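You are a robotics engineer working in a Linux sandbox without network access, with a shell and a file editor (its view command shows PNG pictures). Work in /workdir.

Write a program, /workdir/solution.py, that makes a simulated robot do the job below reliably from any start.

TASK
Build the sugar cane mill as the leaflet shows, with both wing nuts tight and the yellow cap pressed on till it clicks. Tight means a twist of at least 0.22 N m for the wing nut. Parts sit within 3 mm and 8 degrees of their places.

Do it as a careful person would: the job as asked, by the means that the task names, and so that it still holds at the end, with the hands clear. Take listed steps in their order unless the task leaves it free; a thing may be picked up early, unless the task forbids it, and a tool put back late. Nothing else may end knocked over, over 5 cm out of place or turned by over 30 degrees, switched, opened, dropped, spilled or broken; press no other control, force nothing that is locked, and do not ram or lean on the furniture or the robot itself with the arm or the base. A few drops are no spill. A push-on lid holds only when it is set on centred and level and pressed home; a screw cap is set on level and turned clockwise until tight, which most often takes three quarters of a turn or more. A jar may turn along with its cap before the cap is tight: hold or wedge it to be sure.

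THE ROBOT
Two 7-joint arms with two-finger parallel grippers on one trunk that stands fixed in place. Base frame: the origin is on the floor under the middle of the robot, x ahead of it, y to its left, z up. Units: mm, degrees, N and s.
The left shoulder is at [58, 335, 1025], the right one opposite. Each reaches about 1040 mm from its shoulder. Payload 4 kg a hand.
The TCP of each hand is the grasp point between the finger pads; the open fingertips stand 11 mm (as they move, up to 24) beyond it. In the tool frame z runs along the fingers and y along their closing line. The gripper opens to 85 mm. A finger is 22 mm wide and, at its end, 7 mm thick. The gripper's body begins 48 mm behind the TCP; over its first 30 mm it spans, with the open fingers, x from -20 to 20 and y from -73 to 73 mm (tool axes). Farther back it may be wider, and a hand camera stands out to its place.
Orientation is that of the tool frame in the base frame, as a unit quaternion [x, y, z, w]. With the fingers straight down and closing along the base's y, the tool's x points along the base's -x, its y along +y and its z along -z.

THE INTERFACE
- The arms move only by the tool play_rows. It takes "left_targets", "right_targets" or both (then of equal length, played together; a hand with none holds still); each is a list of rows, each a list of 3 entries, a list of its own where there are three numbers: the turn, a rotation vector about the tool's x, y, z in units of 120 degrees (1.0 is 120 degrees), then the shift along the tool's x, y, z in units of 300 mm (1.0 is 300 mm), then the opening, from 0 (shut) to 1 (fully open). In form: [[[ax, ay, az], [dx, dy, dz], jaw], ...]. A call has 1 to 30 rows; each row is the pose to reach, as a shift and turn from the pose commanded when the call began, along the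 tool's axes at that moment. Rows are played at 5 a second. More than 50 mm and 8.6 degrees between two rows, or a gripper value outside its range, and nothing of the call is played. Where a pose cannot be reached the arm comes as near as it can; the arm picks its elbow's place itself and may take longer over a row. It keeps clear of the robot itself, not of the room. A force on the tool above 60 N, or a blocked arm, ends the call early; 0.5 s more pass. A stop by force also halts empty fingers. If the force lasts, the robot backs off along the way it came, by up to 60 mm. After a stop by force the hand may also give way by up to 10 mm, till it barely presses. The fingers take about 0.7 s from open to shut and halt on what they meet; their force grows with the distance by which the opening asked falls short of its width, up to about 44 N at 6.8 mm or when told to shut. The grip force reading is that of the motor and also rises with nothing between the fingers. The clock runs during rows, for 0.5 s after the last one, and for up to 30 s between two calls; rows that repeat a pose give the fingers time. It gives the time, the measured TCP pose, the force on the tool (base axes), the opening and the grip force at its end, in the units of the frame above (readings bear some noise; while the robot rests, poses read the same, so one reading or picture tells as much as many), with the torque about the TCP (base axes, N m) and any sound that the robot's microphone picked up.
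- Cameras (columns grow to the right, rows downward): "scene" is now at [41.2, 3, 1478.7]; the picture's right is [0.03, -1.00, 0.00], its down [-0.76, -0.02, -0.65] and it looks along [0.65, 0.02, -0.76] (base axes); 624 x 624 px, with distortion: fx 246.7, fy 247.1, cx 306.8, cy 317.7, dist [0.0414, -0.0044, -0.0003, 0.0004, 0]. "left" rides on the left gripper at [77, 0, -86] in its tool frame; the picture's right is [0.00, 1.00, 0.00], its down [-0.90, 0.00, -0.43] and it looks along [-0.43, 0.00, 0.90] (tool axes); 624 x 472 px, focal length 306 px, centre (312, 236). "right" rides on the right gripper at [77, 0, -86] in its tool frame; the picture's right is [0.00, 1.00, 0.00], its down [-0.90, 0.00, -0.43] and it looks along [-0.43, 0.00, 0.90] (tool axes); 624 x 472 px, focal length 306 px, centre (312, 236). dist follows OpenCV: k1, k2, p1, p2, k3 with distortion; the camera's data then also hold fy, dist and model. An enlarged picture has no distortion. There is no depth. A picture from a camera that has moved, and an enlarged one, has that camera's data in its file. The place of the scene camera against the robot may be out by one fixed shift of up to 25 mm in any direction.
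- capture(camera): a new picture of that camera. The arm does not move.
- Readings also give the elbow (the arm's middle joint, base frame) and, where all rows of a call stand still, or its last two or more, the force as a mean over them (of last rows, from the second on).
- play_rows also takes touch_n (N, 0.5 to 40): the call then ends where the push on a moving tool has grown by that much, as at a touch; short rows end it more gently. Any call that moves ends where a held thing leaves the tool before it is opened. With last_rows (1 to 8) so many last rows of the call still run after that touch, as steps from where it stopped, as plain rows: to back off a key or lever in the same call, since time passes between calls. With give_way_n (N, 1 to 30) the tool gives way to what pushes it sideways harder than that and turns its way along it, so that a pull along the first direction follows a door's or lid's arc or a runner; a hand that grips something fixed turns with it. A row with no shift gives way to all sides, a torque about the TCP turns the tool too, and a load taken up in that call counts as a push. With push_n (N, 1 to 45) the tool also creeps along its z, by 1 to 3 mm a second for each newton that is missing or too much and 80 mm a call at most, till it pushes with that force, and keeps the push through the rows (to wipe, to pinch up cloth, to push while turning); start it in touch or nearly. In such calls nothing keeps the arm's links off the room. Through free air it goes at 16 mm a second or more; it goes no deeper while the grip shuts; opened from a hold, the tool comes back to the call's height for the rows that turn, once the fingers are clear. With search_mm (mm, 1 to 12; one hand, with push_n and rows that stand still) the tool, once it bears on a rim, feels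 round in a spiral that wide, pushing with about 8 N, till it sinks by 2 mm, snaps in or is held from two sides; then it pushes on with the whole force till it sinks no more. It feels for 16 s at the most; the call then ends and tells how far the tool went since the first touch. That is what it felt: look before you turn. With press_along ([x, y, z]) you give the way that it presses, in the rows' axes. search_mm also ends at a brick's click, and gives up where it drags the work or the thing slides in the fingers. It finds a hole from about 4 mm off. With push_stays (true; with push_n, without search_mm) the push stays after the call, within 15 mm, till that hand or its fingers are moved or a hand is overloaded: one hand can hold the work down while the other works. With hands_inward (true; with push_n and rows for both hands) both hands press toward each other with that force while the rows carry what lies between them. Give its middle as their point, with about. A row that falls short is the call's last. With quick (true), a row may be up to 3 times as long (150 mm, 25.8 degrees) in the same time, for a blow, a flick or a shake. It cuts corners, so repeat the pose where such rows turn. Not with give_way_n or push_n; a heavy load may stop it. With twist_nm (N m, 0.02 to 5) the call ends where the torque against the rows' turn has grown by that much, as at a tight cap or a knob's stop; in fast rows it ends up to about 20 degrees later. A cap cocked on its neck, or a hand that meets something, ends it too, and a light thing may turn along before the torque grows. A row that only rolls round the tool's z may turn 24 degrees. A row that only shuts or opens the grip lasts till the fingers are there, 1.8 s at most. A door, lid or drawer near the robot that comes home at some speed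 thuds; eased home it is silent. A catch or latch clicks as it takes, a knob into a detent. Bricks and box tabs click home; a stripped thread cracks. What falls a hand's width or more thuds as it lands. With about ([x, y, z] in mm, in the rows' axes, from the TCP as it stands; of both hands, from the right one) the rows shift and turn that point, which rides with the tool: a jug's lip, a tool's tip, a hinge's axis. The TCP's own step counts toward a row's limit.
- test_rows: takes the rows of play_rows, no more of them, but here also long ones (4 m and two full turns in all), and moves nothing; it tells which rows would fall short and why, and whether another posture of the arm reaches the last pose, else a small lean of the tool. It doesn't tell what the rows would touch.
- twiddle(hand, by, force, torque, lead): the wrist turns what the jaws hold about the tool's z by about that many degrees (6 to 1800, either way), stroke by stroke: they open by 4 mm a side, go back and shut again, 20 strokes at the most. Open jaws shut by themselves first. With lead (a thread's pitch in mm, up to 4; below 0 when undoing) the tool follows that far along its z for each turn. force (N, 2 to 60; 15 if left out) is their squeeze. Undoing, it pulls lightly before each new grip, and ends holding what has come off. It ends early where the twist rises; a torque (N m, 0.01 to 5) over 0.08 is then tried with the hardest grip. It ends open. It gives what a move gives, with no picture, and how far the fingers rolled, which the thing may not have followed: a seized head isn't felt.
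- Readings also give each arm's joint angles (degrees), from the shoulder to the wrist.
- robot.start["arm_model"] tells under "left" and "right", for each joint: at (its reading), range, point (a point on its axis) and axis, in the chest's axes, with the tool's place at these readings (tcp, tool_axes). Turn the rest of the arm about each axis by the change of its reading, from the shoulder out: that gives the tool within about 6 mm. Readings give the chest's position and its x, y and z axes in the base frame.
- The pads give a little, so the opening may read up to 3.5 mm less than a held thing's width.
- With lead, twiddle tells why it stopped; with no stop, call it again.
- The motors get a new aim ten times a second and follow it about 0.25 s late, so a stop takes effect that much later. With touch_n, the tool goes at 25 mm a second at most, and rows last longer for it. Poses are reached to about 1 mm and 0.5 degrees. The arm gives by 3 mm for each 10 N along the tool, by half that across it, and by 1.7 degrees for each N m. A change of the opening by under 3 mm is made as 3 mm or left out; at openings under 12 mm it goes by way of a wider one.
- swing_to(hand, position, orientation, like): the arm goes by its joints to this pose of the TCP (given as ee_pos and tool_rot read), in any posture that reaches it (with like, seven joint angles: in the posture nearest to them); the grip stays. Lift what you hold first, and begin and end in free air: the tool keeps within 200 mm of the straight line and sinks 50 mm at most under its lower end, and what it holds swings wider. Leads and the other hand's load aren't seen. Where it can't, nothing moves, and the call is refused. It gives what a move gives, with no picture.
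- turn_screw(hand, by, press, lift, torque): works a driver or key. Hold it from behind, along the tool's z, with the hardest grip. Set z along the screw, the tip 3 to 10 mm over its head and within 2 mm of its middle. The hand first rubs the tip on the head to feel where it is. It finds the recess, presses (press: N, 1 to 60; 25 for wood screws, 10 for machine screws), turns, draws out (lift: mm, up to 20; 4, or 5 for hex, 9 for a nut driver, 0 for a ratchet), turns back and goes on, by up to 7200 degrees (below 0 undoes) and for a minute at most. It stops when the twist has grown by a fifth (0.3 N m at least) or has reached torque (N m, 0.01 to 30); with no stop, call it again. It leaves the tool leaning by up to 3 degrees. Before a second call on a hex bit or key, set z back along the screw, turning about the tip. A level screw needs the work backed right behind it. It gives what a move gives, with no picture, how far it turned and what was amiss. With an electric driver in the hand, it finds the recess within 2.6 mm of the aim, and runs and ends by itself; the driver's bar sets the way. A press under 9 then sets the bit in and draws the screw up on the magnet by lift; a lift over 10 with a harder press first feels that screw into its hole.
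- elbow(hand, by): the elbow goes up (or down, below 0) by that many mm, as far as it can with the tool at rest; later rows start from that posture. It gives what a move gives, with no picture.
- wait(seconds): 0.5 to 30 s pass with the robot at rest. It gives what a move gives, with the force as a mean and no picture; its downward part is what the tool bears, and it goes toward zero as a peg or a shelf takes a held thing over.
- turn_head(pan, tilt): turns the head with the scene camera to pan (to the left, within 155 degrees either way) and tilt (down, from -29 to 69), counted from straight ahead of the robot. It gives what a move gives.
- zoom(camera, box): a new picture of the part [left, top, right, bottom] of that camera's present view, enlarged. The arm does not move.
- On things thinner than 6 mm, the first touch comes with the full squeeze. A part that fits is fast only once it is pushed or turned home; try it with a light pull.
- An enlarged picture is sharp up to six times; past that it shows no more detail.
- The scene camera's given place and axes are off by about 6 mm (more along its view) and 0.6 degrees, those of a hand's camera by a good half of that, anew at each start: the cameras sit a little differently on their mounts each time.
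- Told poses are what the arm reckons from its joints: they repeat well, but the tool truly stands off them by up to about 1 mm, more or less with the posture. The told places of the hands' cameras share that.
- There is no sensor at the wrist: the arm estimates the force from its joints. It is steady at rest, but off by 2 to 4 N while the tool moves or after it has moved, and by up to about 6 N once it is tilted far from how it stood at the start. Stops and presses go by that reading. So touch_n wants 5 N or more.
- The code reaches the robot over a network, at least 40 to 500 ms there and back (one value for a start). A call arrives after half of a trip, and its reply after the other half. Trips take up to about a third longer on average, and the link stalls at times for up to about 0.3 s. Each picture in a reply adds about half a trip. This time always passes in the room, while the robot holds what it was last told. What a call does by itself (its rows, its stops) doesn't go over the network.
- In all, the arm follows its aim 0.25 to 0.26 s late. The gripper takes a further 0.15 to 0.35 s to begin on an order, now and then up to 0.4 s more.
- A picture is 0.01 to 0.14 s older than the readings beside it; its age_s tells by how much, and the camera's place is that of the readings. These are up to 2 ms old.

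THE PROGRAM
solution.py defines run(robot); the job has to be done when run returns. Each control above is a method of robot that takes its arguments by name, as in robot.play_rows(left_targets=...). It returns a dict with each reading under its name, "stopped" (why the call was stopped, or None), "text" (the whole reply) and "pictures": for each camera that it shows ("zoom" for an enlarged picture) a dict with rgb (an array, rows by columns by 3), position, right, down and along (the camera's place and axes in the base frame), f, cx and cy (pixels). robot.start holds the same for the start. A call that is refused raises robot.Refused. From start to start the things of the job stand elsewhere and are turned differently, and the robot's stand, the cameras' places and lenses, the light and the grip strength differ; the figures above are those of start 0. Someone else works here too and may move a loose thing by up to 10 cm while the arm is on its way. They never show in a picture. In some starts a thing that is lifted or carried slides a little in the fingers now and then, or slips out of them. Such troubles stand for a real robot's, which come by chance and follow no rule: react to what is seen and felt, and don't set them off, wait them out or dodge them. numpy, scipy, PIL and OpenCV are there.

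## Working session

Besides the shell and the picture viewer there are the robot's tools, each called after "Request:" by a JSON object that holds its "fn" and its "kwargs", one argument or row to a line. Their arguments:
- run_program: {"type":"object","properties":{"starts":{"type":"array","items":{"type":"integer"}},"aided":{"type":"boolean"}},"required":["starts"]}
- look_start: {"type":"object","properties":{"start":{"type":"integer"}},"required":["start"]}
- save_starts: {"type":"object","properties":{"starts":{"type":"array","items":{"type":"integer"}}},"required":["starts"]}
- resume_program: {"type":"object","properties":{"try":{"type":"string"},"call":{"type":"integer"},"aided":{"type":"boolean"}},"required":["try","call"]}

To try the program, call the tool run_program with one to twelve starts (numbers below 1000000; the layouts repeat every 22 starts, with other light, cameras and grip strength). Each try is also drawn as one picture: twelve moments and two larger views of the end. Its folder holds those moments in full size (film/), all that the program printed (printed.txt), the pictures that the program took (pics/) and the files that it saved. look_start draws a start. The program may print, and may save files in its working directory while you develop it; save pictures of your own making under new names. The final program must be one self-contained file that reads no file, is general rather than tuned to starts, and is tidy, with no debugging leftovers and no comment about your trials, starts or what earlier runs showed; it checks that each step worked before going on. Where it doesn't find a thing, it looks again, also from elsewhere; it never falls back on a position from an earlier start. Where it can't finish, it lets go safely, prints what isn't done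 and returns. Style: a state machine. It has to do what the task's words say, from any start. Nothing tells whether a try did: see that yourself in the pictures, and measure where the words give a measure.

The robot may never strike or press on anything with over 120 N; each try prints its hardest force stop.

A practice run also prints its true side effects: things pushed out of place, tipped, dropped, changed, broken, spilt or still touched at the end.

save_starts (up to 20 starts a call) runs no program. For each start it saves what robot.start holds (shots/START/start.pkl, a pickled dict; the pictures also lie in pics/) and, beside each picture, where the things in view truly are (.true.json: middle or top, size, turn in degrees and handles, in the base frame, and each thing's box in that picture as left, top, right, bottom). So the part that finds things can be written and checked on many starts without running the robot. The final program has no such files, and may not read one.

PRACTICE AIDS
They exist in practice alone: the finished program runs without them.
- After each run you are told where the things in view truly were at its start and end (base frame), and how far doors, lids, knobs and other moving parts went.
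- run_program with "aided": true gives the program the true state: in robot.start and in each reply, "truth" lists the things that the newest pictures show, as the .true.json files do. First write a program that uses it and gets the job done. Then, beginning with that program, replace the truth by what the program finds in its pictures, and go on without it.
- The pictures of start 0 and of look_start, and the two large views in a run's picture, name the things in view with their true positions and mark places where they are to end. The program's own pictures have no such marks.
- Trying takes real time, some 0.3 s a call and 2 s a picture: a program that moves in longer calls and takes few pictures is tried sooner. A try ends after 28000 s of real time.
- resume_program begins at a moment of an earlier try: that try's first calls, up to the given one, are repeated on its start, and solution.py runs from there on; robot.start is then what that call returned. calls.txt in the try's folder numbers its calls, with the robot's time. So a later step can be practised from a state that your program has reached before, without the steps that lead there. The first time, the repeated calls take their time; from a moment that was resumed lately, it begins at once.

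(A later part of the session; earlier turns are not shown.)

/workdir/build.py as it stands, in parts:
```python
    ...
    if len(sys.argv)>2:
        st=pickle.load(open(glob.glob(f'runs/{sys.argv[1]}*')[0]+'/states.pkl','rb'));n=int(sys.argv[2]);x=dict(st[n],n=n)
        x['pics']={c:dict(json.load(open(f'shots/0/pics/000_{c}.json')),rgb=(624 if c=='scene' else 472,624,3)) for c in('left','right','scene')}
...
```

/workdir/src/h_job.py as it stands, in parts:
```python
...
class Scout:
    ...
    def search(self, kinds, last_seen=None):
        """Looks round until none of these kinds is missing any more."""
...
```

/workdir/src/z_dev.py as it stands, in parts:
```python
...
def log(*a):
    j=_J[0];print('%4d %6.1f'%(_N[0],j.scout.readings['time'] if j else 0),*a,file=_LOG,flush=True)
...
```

```bash
cd /workdir; ls runs/009_start3; cut -c1-190 runs/009_start3/log.txt | sed -n '18,135p'
```

```text
calls.txt
film
film.png
fits.pkl
log.txt
pics
printed.txt
solution.py
states.pkl
  16   59.0       l play_ 1  [ 563.6   16.7 1001.1] w85.1 F [-1.3 -0.4  0.6] Tz0.25   
  17   61.9       l play_ 11  [ 511.  -136.2  808.7] w69.9 F [0.  0.9 0.6] Tz0.31   
  18   63.4       l elbow 0 {'by': np.float64(21.84)} [ 511.4 -136.2  809.4] w69.9 F [0.2 1.7 0.6] Tz0.19   
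  19   63.4   scan 
  19   63.4    missing [] cpu1.0
  19   63.4   inspect 
  19   63.4     fit bush 0.81 489 [-0.1  0.1 -0.3  0.  -0.  -0. ]
  19   63.4     fit cap 0.51 327 [ 0.2  0.2  0.1 -0.   0.  -0. ]
  19   63.4     fit bush 0.81 488 [-0.4  0.2 -1.1  0.  -0.   0. ]
  19   63.4     fit cap 0.43 399 [ 1.2  2.   0.9  0.   0.  -2.4]
  19   63.4     fit cap 0.47 337 [ 0.1 -0.7 -0.7  0.  -0.1 18.8]
  19   63.4     fit wing nut 0.47 573 [ 0.7 -0.4 -0.5  0.  -0.  -7.6]
  19   63.4     fit wing nut 0.46 563 [  0.6   0.6   0.5   0.2   0.  -10. ]
  19   63.4 CHOOSE 
  19   63.4   plan bush [ 509.7 -135.2  727.7] lean0 left w 30 tilt 0 roll 0 open 46 cost-2.0 seat [  0.  54. -10.] cpu1.1
  19   63.4 GRASP bush
  20   69.9       l play_ 1  [ 509.6 -135.2  808.2] w45.9 F [-0.1  1.1  1.2] Tz0.30   
  21   72.6       l play_ 11 {'touch_n': np.float64(8.0)} [ 509.6 -135.   752.7] w45.9 F [-1.2  0.   0.3] Tz0.35   
  22   74.5       l play_ 1  [ 509.7 -135.1  753. ] w30.0 F [-1.3 -0.1  0.5] Tz0.38   
  22   74.5 CARRY 
  23   77.7       l play_ 13  [641.6  42.4 860.9] w30.0 F [ 0.  -0.7  0.9] Tz0.20   
  23   77.7 INSERT bush
  23   77.7 TAKE_AIM 
  24   77.7     fit bush 0.94 481 [ 1.1  0.  -3.  -0.5  0.1  0. ]
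  25   77.7     fit base 0.68 829 [-0.5  0.4 -0.3 -0.1 -0.4 -0.1]
  25   77.7   setback the bush has shifted too far in the fingers 
  25   77.7 PUT_ASIDE 
  26   79.9       l play_ 3  [640.6  41.6 891.4] w30.0 F [-1.   0.5 -0.2] Tz0.12   
  27   82.9       l play_ 12  [ 479.9 -112.5  767.7] w30.0 F [-1.5 -0.7  0.3] Tz0.19   
  27   82.9 SET_DOWN 
  28   82.9     fit bush 0.93 484 [ 0. -0. -0. -0.  0. -0.]
  29   84.1       l play_ 1  [ 479.2 -110.9  771.9] w30.0 F [-1.5 -0.6  0.9] Tz0.18   
  30   85.1       l play_ 2  [ 480.4 -112.   771.6] w30.0 F [-1.3 -0.5  1. ] Tz0.11   
  31   86.0       l play_ 2  [ 479.  -112.1  772.1] w30.0 F [-0.9 -0.1  0.7] Tz0.29   
  32   86.8       l play_ 1  [ 479.1 -111.8  772.1] w30.0 F [-0.3 -0.3  0.6] Tz0.22   
  33   87.7       l play_ 2  [ 480.1 -111.8  772. ] w30.0 F [-0.2 -0.2  0.6] Tz0.22   
  34   88.7       l play_ 2  [ 479.1 -112.1  772. ] w30.0 F [ 0.1 -0.2  0.7] Tz0.20   
  34   88.7   lower -12 7.0 
  35   90.9       l play_ 9 {'touch_n': np.float64(7.0)} [ 479.9 -112.1  752.9] w30.0 F [ 0.2 -0.8  1.6] Tz0.10 stopped in row 8 (left hand): the force on the tool changed by as much as was 
  35   90.9    -> 1.07
  36   92.1       l play_ 1  [ 479.9 -112.   752.8] w42.9 F [-0.1 -0.5  1.2] Tz0.17   
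  37   93.6       l play_ 5  [ 479.2 -111.7  808.2] w42.9 F [-0.5  0.8  0.3] Tz0.17   
  37   93.6 CHOOSE 
  37   93.6   plan bush [ 480.5 -112.2  729.3] lean0 left w 30 tilt 0 roll 0 open 46 cost-2.0 seat [  0.  54. -10.] cpu1.2
  37   93.6 APPROACH 
  38   95.8       l play_ 2  [ 479.2 -111.8  821. ] w42.9 F [-0.3  0.1  0.8] Tz0.15   
  39   96.9       l play_ 3  [ 481.2 -112.1  809.3] w69.9 F [-0.5 -0.2  1.4] Tz0.30   
  40   96.9   scan 
  40   96.9    missing [] cpu2.3
  40   96.9   inspect 
  40   96.9     fit bush 0.83 488 [-0.2  0.1 -0.4  0.  -0.   0. ]
  40   96.9     fit bush 0.82 488 [-0.5  0.3 -1.2 -0.  -0.   0. ]
  40   96.9     fit bush 0.59 569 [ 1.8 -0.3  4.   0.   0.  -0.1]
  40   96.9     fit cap 0.51 325 [-0.2  0.5  0.3 -0.1 -0.  -0. ]
  40   96.9     fit bush 0.51 549 [  0.2   0.8  -0.3   0.1  -0.1 -12.6]
  40   96.9     fit bush 0.45 525 [-0.2  0.4 -0.9  0.  -0.  -4.3]
  40   96.9     fit wing nut 0.45 561 [ 1.  -0.4  0.6  0.2  0.1  1.4]
  40   96.9 CHOOSE 
  40   96.9   plan bush [ 479.8 -112.4  727.7] lean0 left w 30 tilt 0 roll 0 open 46 cost-2.0 seat [  0.  54. -10.] cpu1.1
  40   96.9 GRASP bush
  41  105.0       l play_ 1  [ 479.  -112.3  808.8] w45.9 F [-0.9 -0.7  1.3] Tz0.09   
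  42  108.0       l play_ 12 {'touch_n': np.float64(8.0)} [ 480.7 -112.6  752.5] w45.9 F [-0.5  0.2  1.6] Tz0.18   
  43  108.7       l play_ 1 {'touch_n': np.float64(8.0)} [ 479.5 -112.8  753.9] w45.9 F [-0.4  0.1  1.4] Tz0.14   
  44  109.9       l play_ 1  [ 479.6 -112.8  753.9] w30.0 F [-0.5 -0.2  1.6] Tz0.10   
  44  109.9 CARRY 
  45  113.2       l play_ 13  [639.4  43.2 860.9] w30.0 F [-1.8 -0.3  0.8] Tz0.30   
  45  113.2 INSERT bush
  45  113.2 TAKE_AIM 
  46  113.2     fit bush 0.94 482 [ 1.1  0.  -2.1 -0.4  0.3  0. ]
  47  113.2     fit base 0.67 832 [-0.4  0.5 -0.2 -0.1 -0.4 -0.1]
  48  115.1       l play_ 1  [639.8  42.9 861. ] w30.0 F [-1.8  0.1  0.7] Tz0.38   
  49  116.1       l play_ 2  [640.2  43.  861.1] w30.0 F [-1.6  0.1  0.7] Tz0.29   
  50  117.0       l play_ 2  [639.9  43.  860.8] w30.0 F [-1.5  0.2  0.2] Tz0.20   
  51  118.6       l play_ 5  [639.6  43.8 799.4] w30.0 F [-0.4 -0.1  0.2] Tz0.14   
  52  119.5       l play_ 2  [640.7  42.2 800.2] w30.0 F [-0.8  0.3  0.4] Tz-0.04   
  53  120.5       l play_ 2  [639.7  43.3 799.7] w30.0 F [-0.2  0.2  0.5] Tz-0.09   
  53  120.5 TAKE_AIM 
  54  120.5     fit bush 0.93 485 [ 0.  -0.  -0.   0.   0.1 -0. ]
  55  120.5     fit base 0.69 615 [-0.6  0.7 -0.1 -0.1 -0.3 -0.2]
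  56  122.3       l play_ 1  [640.1  43.8 799.1] w30.0 F [-0.4 -0.3  0.9] Tz-0.03   
  57  123.2       l play_ 2  [640.1  43.  799.1] w30.0 F [-0.3  0.1  1.3] Tz0.06   
  58  124.4       l play_ 2  [640.3  42.9 799.5] w30.0 F [-0.3  0.3  0.1] Tz0.26   
  58  124.4   lower -4 
  59  126.2       l play_ 5 {'touch_n': np.float64(9.0)} [640.   42.9 785.1] w30.0 F [-0.5  0.5  1.7] Tz0.08 stopped in row 5 (left hand): the force on the tool changed by as much as was ask
  59  126.2    -> 0.87
  59  126.2 RELEASE 
  60  127.4       l play_ 1  [640.   42.9 785. ] w40.0 F [-0.6  0.6  1.4] Tz0.08   
  61  129.0       l play_ 5  [640.1  43.3 840.6] w40.0 F [ 0.2 -0.4  0.8] Tz0.13   
  61  129.0 CHECK 
  62  129.0     fit base 0.66 683 [-0.4  0.3 -0.3  0.  -0.2 -0.2]
  62  129.0     fit bush 0.78 487 [-0.5  0.6 -0.1  0.9  1.1  0. ]
  62  129.0 CHOOSE 
  62  129.0   plan bush [ 482.3 -249.7  729.4] lean0 left w 30 tilt 10 roll 0 open 46 cost0.1 seat [  0.   0. -10.] cpu0.5
  62  129.0 APPROACH 
  63  132.1       l play_ 5  [639.7  43.5 895.3] w40.0 F [0.1 0.  0.6] Tz0.11   
  64  135.7       l play_ 15  [ 480.  -248.8  810.9] w69.9 F [ 0.5 -0.3  1.4] Tz0.11   
  65  135.7   scan 
  65  135.7    missing ['crank'] cpu4.2
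  65  135.7   inspect 
  65  135.7     fit bush 0.79 486 [-0.2  0.1 -0.6  0.  -0.  -0. ]
  65  135.7     fit bush 0.79 485 [-0.1  0.8 -1.6  0.  -0.1  0. ]
  65  135.7     fit bush 0.50 513 [ 1.   2.1 -0.  -0.1  0.  -8.9]
  65  135.7     fit bush 0.59 604 [ 1.3 -0.2  3.9  0.1  0.2 -0.1]
  65  135.7     fit wing nut 0.51 512 [ 0.  -0.6 -1.  -0.1 -0.2  4.6]
  65  135.7     fit cap 0.48 323 [-1.4  0.5 -1.   0.   0.   0. ]
  65  135.7     fit wing nut 0.47 560 [ 1.1 -2.4 -0.9 -0.1 -0.   9.9]
  65  135.7 CHOOSE 
  65  135.7   plan bush [ 481.8 -248.9  727. ] lean0 left w 30 tilt 10 roll 0 open 46 cost-1.9 seat [  0.   0. -10.] cpu0.6
  65  135.7 GRASP bush
  66  145.1       l play_ 1  [ 479.6 -247.8  808.7] w45.9 F [ 0.2 -0.4  1.8] Tz0.04   
  67  148.0       l play_ 12 {'touch_n': np.float64(8.0)} [ 480.3 -247.9  752.7] w45.9 F [ 0.3 -1.2  1.3] Tz0.42   
  68  148.8       l play_ 1 {'touch_n': np.float64(8.0)} [ 479.2 -248.   754.2] w45.9 F [ 0.2 -1.3  0.7] Tz0.34   
  69  150.0       l play_ 1  [ 479.2 -247.9  754.1] w30.0 F [ 0.1 -1.4  0.7] Tz0.32   
  69  150.0 CARRY 
  70  153.3       l play_ 14  [637.3 -10.1 811.5] w30.0 F [-1.1 -0.5  1.6] Tz0.31   
  70  153.3 INSERT bush
  70  153.3 TAKE_AIM 
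  71  153.3     fit bush 0.93 469 [ 1.7  0.  -2.5 -0.5 -0.3 -0.5]
```

View /workdir/runs/009_start3/film.png

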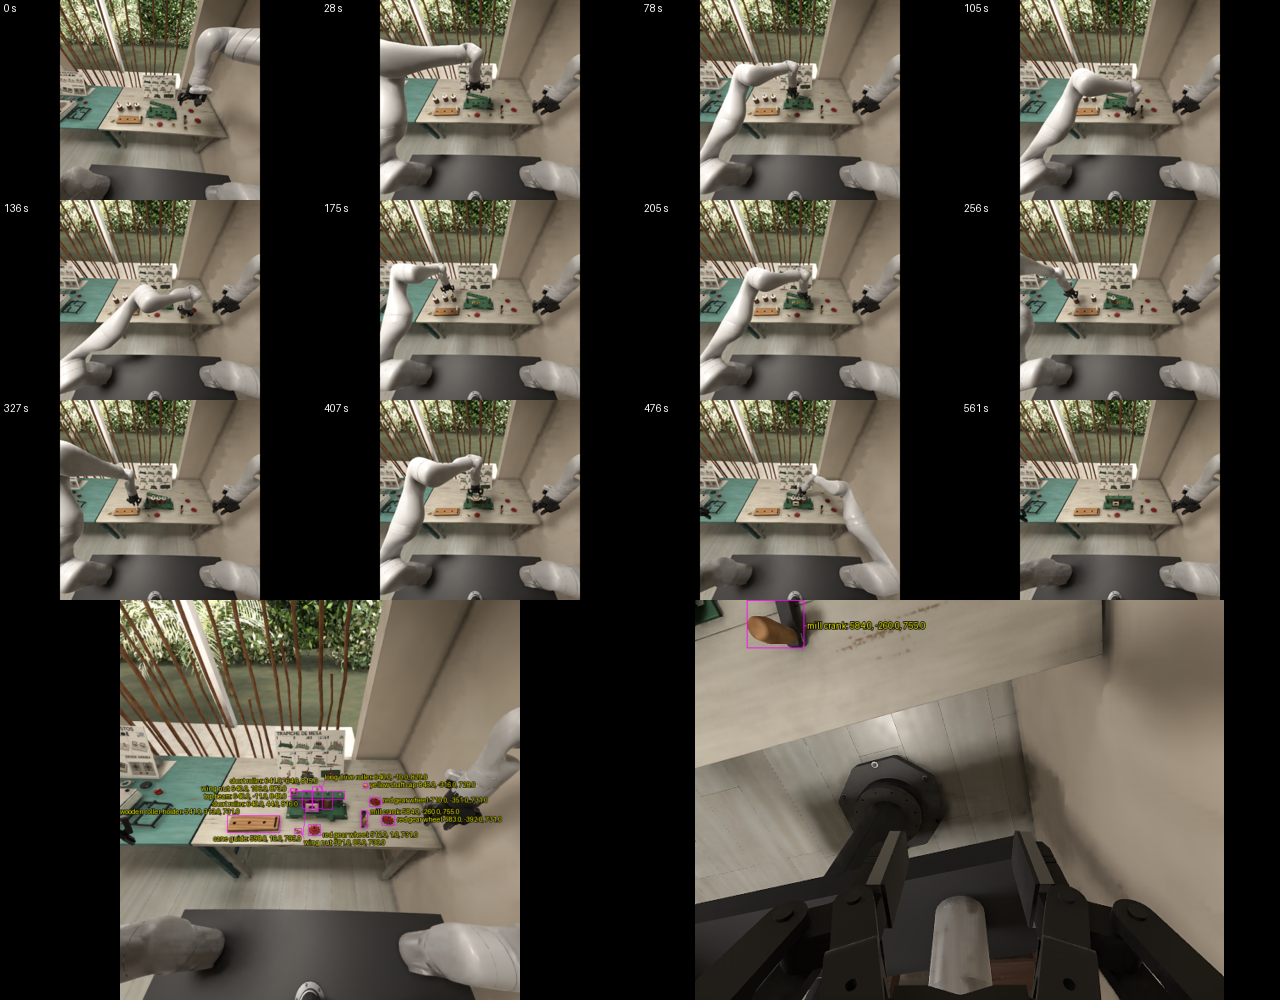

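```bash
cd /workdir && cat > lg.py <<'E'
import sys,glob,re
# lg.py run from to [all]
f=glob.glob(f'runs/{sys.argv[1]}*')[0]+'/log.txt';a,b=int(sys.argv[2]),int(sys.argv[3]);full=len(sys.argv)>4;ins=False
for l in open(f):
    try: n=int(l[:4])
    except: print(l.rstrip());continue
    if 'inspect' in l: ins=1;continue
    if ins and 'fit' in l:
        ins+=1
        if ins>(4 if full else 2): continue
    else: ins=False
    if not a<=n<=b or re.search(r'scan $|CHOOSE|TAKE_AIM|missing \[\]|RELEASE|CHECK|  lower|APPROACH|CARRY',l): continue
    if not full and re.search(r' [lr] (play_|elbow)',l) and not re.search('stopped|click|thud|crack|push_n',l): continue
    l=re.sub(r'np.float64\(([-\d.]+)\)',r'\1',l);l=re.sub(r'stopped in row (\d+) \(\w+ hand\): the (\w+) on.*?(?=\[|$)',r'STOP\1 \2 ',l);l=re.sub(r' +',' ',l).replace('[ ','[').replace("'",'')
    print(l.rstrip()[:230])
E
python lg.py 009 71 331
```

```text
 71 153.3 fit bush 0.93 469 [1.7 0. -2.5 -0.5 -0.3 -0.5]
 72 153.3 fit base 0.70 565 [-0.4 0.5 0.5 -0. -0.2 -0.1]
 79 160.0 fit bush 0.95 468 [0.1 -0. -0.1 0.1 0.2 0.1]
 80 160.0 fit base 0.67 515 [-0.7 0.6 0.2 -0. -0.2 -0.1]
 84 165.2 -> 0.93
 87 168.2 fit base 0.69 649 [-0.3 0.3 -0.3 -0.2 -0.2 -0.2]
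 87 168.2 fit bush 0.80 426 [-0.7 0.8 -1.5 1.1 1.4 0. ]
 87 168.2 plan bush [765.5 324.7 729.6] lean0 left w 30 tilt 10 roll 0 open 46 cost0.2 seat [0. -54. -10.] cpu0.2
 90 174.5 missing [crank] cpu1.9
 90 174.5 fit bush 0.79 485 [-0.2 -0.1 -0.6 0.1 0.1 -0. ]
 90 174.5 plan bush [764.9 325.6 727.8] lean0 left w 30 tilt 10 roll 0 open 46 cost-1.8 seat [0. -54. -10.] cpu0.2
 90 174.5 GRASP bush
 94 190.7 INSERT bush
 95 190.7 fit bush 0.95 468 [1.4 0. -2.2 -0.5 -0.2 -0.5]
 96 190.7 fit base 0.76 576 [-0.3 0.6 0.5 -0.3 -0.3 0. ]
 100 195.1 fit bush 0.95 468 [0.1 0. -0.1 -0.1 0.2 -0.1]
 101 195.1 fit base 0.71 329 [-0.6 0.9 0.1 -0.2 -0.2 -0.1]
 104 199.5 -> 1.0
 107 202.6 fit base 0.72 488 [-0.3 0.8 0.4 -0.3 -0.2 -0.1]
 107 202.6 fit bush 0.80 424 [-0.7 0.3 -1.9 1.1 1.5 0. ]
 107 202.6 plan short roller [690.5 356.5 781. ] lean0 left w 14 tilt 0 roll 0 open 30 cost0.0 seat [0. 54. -6.6] cpu0.9
 110 209.5 missing [crank] cpu3.7
 110 209.5 fit short roller 0.80 643 [-0.1 -0. -0.2 -0. 0. -0. ]
 110 209.5 plan short roller [688.5 356.8 780.3] lean0 left w 14 tilt 0 roll 0 open 30 cost-2.0 seat [0. 54. -6.6] cpu0.7
 110 209.5 GRASP short roller
 114 225.4 INSERT short roller
 115 225.4 fit short roller 0.78 524 [1.5 0. -2.9 0.4 0.4 -2.1]
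 116 225.4 fit base 0.73 611 [0. 0.5 0.1 -0.2 -0.3 -0.1]
 123 232.3 fit short roller 0.79 527 [-0. 0. 0. -0. 0. 0.]
 124 232.3 fit base 0.71 609 [-0. 0.3 0.2 -0.2 -0.3 -0.1]
 128 238.0 -> 0.64
 131 241.2 fit base 0.71 656 [0.2 0.3 -0. -0.2 -0.3 -0.1]
 131 241.2 fit short roller 0.80 638 [0. -0.3 0.3 0.1 0.4 -1.7]
 131 241.2 plan long roller [658.8 450.3 794.8] lean0 left w 14 tilt 10 roll 0 open 30 cost0.2 seat [0. 0. -6.6] cpu0.4
 134 247.6 missing [crank] cpu2.6
 134 247.6 fit long roller 0.80 768 [0. -0. -0.2 -0. -0.1 0. ]
 134 247.6 plan long roller [658.6 450.1 794.5] lean1 left w 14 tilt 10 roll 0 open 30 cost-1.8 seat [0. 0. -6.6] cpu0.4
 134 247.6 GRASP long roller
 138 263.3 INSERT long roller
 139 263.3 fit long roller 0.73 675 [0.4 0. 4.9 -0.8 -0.6 4.3]
 140 263.3 fit base 0.79 646 [0.4 0.4 -0.3 -0.1 -0.4 -0.1]
 146 270.9 fit long roller 0.75 675 [0.2 0. -0.3 0.1 -0.2 -0.3]
 147 270.9 fit base 0.80 618 [-0.1 0.3 0.1 -0.1 -0.4 -0.2]
 151 276.7 -> -0.09
 154 279.7 fit base 0.79 650 [-0.1 0.4 -0.3 -0. -0.4 -0.1]
 154 279.7 fit long roller 0.79 769 [-0.3 -0.2 0.3 0. 0.1 -1. ]
 154 279.7 plan short roller [689.9 263.8 779.8] lean1 left w 14 tilt 10 roll 0 open 30 cost0.2 seat [0. -54. -6.6] cpu0.2
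 157 284.8 missing [crank] cpu2.3
 157 284.8 fit short roller 0.84 651 [0. -0. 0.2 -0. 0.1 0. ]
 157 284.8 plan short roller [690. 265.9 780.6] lean0 left w 14 tilt 10 roll 0 open 30 cost-1.7 seat [0. -54. -6.6] cpu0.2
 157 284.8 GRASP short roller
 162 300.2 INSERT short roller
 163 300.2 fit short roller 0.81 512 [1.5 -0. -2.1 0.9 -0.3 -2.8]
 164 300.2 fit base 0.83 404 [0.1 -0.1 1.1 -0.5 -0. -0.2]
 171 307.8 fit short roller 0.80 512 [0.2 -0. -0.5 0. -0.5 -0.1]
 172 307.8 fit base 0.84 389 [-0.1 0.2 0.8 -0.5 -0.1 -0.2]
 175 312.5 -> -0.46
 178 315.7 fit base 0.78 492 [0.2 -0.2 0.6 -0.5 -0.2 -0.2]
 178 315.7 fit short roller 0.81 621 [0.3 -0.2 -0.4 0.2 0. -1.2]
 178 315.7 plan cane guide [547.2 200.6 759.6] lean0 left w 8 tilt 0 roll 0 open 24 cost4.5 seat [-41. 27. 0.] cpu0.2
 181 320.8 missing [crank] cpu4.1
 181 320.8 fit cane guide 0.79 334 [0.4 0. 0.9 0. -0. -0. ]
 181 320.8 plan cane guide [548.7 202.1 761.9] lean0 left w 8 tilt 0 roll 0 open 24 cost2.5 seat [-41. 27. 0.] cpu0.1
 181 320.8 GRASP cane guide
 186 336.8 INSERT cane guide
 187 336.8 fit cane guide 0.68 306 [2.3 -0. -6.5 0.2 -3.1 0.6]
 188 336.8 fit base 0.83 289 [0.8 1.5 1.8 -0.2 0. 0. ]
 188 336.8 setback the cane guide has shifted too far in the fingers
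 188 336.8 PUT_ASIDE
 190 345.6 SET_DOWN
 191 345.6 fit cane guide 0.79 303 [-4.1 0. 6.5 -0.2 2.8 -0.5]
 198 353.6 l play_ 9 {touch_n: 7.0} [483.1 -111.4 795.8] w8.1 F [-1.2 0.5 0.9] Tz0.12 STOP7 force
 198 353.6 -> 3.64
 200 356.3 plan cane guide [480.5 -112.2 754.8] lean0 left w 8 tilt 0 roll 0 open 24 cost3.3 seat [-41. 27. 0.] cpu0.1
 203 358.3 fit cane guide 0.78 372 [0.2 0.1 0.4 -0.1 -0.1 0. ]
 203 358.3 plan cane guide [479.6 -112.9 756.4] lean0 left w 8 tilt 0 roll 0 open 24 cost3.3 seat [-41. 27. 0.] cpu0.1
 203 358.3 GRASP cane guide
 207 373.5 INSERT cane guide
 208 373.5 fit cane guide 0.68 304 [1.1 0.1 -0.5 0.3 -0.1 -0.2]
 209 373.5 fit base 0.81 292 [0.7 1.5 2. -0.2 -0. 0.1]
 216 381.0 fit cane guide 0.71 303 [0.3 -0. -0.6 -0. 0.1 -0. ]
 217 381.0 fit base 0.78 163 [1. 1.7 0.7 -0.3 0.3 0.2]
 221 386.6 l play_ 5 {touch_n: 9.0} [598.4 17.1 834.1] w8.1 F [-0.8 0.5 0.9] Tz0.28 STOP5 force
 221 386.6 -> 1.12
 224 389.6 fit base 0.78 242 [0.7 1.9 0.7 -0.4 0.4 0.2]
 224 389.6 fit cane guide 0.77 357 [0.2 -3.5 2.8 -1.2 0.6 -0. ]
 224 389.6 setback the cane guide does not sit in its place
 224 389.6 plan cane guide [600. 12. 798.1] lean1 left w 64 tilt 0 roll 0 open 80 cost6.0 seat [-41. 27. 0.] cpu0.1
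 227 396.4 fit cane guide 0.65 271 [-0.2 2.5 0.8 -0.1 -0.1 0.3]
 227 396.4 plan cane guide [599.9 14.5 798.9] lean1 left w 64 tilt 0 roll 0 open 80 cost4.0 seat [-41. 27. 0.] cpu0.1
 227 396.4 GRASP cane guide
 232 407.4 INSERT cane guide
 233 407.4 fit cane guide 0.80 508 [-0.5 -0.2 3.5 1.3 0.7 0.6]
 234 407.4 fit base 0.75 697 [0.7 -0.1 -0.4 -0.5 0.1 -0.1]
 237 410.8 fit cane guide 0.60 494 [0. 0. 2.1 -1. -0.1 -0.3]
 237 410.8 fit cane guide 0.44 451 [-3.1 -0.2 1.1 0.9 -11.7 0.8]
 237 410.8 setback the cane guide is not clearly seen in the fingers
 237 410.8 PUT_ASIDE
 239 416.4 SET_DOWN
 240 416.4 fit cane guide 0.80 498 [-0.1 0.1 2.2 -1. -0.1 -0.4]
 247 424.5 l play_ 8 {touch_n: 7.0} [481.1 -112.5 787.6] w64.0 F [-1. 0.1 -0.1] Tz0.20 STOP8 force
 247 424.5 -> 1.46
 249 427.2 plan cane guide [480.5 -112.2 754.8] lean0 left w 64 tilt 0 roll 0 open 80 cost4.1 seat [-41. 27. 0.] cpu0.1
 252 429.0 fit cane guide 0.78 469 [0. -0. 0.1 -0.1 0.1 0. ]
 252 429.0 plan cane guide [479.7 -112.9 756.3] lean0 left w 64 tilt 0 roll 0 open 80 cost4.1 seat [-41. 27. 0.] cpu0.1
 252 429.0 GRASP cane guide
 256 440.1 INSERT cane guide
 257 440.1 fit cane guide 0.82 506 [-0.7 -0. -0. 0.3 0.1 -0.2]
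 258 440.1 fit base 0.77 698 [0.8 -0.1 -0.4 -0.5 0.1 -0.1]
 265 447.5 fit cane guide 0.64 500 [0.1 -0. -0.1 -0.1 0. -0. ]
 266 447.5 fit base 0.72 219 [0.9 0.4 -0.8 -0.2 -0.2 -0. ]
 269 452.1 l play_ 5 {touch_n: 9.0} [600. 15.2 821.7] w64.0 F [-1.1 0.1 0.5] Tz-0.01 STOP5 force
 269 452.1 -> 0.73
 272 454.8 fit base 0.77 433 [0.4 -0.1 0.2 -0.4 -0. -0.1]
 272 454.8 fit cane guide 0.71 275 [-0.6 -0.4 -0.7 -0.2 -0.6 -0.3]
 272 454.8 plan top beam [777.9 8.5 727.5] lean0 right w 42 tilt 30 roll 0 open 58 cost3.0 seat [0. 0. 81.] cpu0.1
 278 469.1 fit top beam 0.84 460 [-0.1 -1.3 2. 0. 0.1 0. ]
 278 469.1 plan top beam [777.2 10. 729.9] lean0 right w 42 tilt 30 roll 0 open 58 cost0.5 seat [0. 0. 81.] cpu0.1
 278 469.1 GRASP top beam
 282 480.1 r play_ 14 [750.5 0.8 839.4] w0.0 F [0.8 -1. 0.5] Tz0.01 stopped in row 7 (right hand): the held thing left the tool; the commanded pose is now the measured one
 282 480.1 setback stopped in row 7 (right hand): the held thing left the tool; the commanded pose is now the measured one
 282 480.1 LOSE
 286 486.2 plan top beam [771.8 10.1 730.3] lean0 right w 42 tilt 30 roll 0 open 58 cost2.9 seat [0. 0. 81.] cpu3.0
 289 493.8 fit top beam 0.82 460 [-0. 0. 0. -0. 0.1 -0. ]
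 289 493.8 plan top beam [771.2 9.8 730.4] lean0 right w 42 tilt 30 roll 0 open 58 cost0.9 seat [0. 0. 81.] cpu0.1
 289 493.8 GRASP top beam
 294 507.2 INSERT top beam
 295 507.2 fit top beam 0.90 329 [-0.3 0. 1.9 -0.2 0.3 -0. ]
 296 507.2 fit base 0.77 108 [-0.4 2.7 -1. 0.1 -0.2 -0.3]
 301 511.8 fit top beam 0.89 329 [-0. -0. 0.1 0.5 0. 0.3]
 302 511.8 fit base 0.79 110 [0.3 2.8 -0.8 0.1 -0.1 -0.4]
 306 520.1 r play_ 19 {touch_n: 9.0} [640.4 -17.4 868.1] w42.2 F [1.1 2.5 -1.3] Tz0.18 STOP19 force
 306 520.1 -> 1.05
 309 522.8 fit base 0.77 291 [1.4 0. 1.3 -0.1 -0.2 0.3]
 309 522.8 fit top beam 0.81 395 [-0.6 -0.5 -0.7 -0.2 -0.1 0. ]
 309 522.8 plan wing nut [517.6 481.8 728.9] lean0 left w 18 tilt 0 roll 0 open 34 cost0.5 seat [0. 116. 97.] cpu0.4
 314 534.2 fit wing nut 0.79 611 [-0.1 0. -0.3 0. -0.1 -0. ]
 314 534.2 plan wing nut [516.8 482. 728.1] lean0 left w 18 tilt 0 roll 0 open 34 cost-2.0 seat [0. 116. 97.] cpu0.4
 314 534.2 GRASP wing nut
 319 547.4 INSERT wing nut
 320 547.4 fit wing nut 0.80 517 [0.7 0. -2. 0.3 -0.2 -0.1]
 321 547.4 fit base 0.73 179 [-0.8 0.7 0.4 -0.2 -0.1 0.5]
 324 550.2 fit wing nut 0.80 518 [0. -0. -0. 0.1 0.1 -0.1]
 325 550.2 fit base 0.79 128 [-3.3 1.4 -3.5 -0.1 0.2 0. ]
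 328 554.2 l play_ 5 {touch_n: 9.0} [640.3 105.2 888.2] w18.1 F [-0.5 1.7 -1.8] Tz0.14 STOP4 force
 328 554.2 -> 6.52
 328 554.2 SCREW
 328 554.2 FINISH
```

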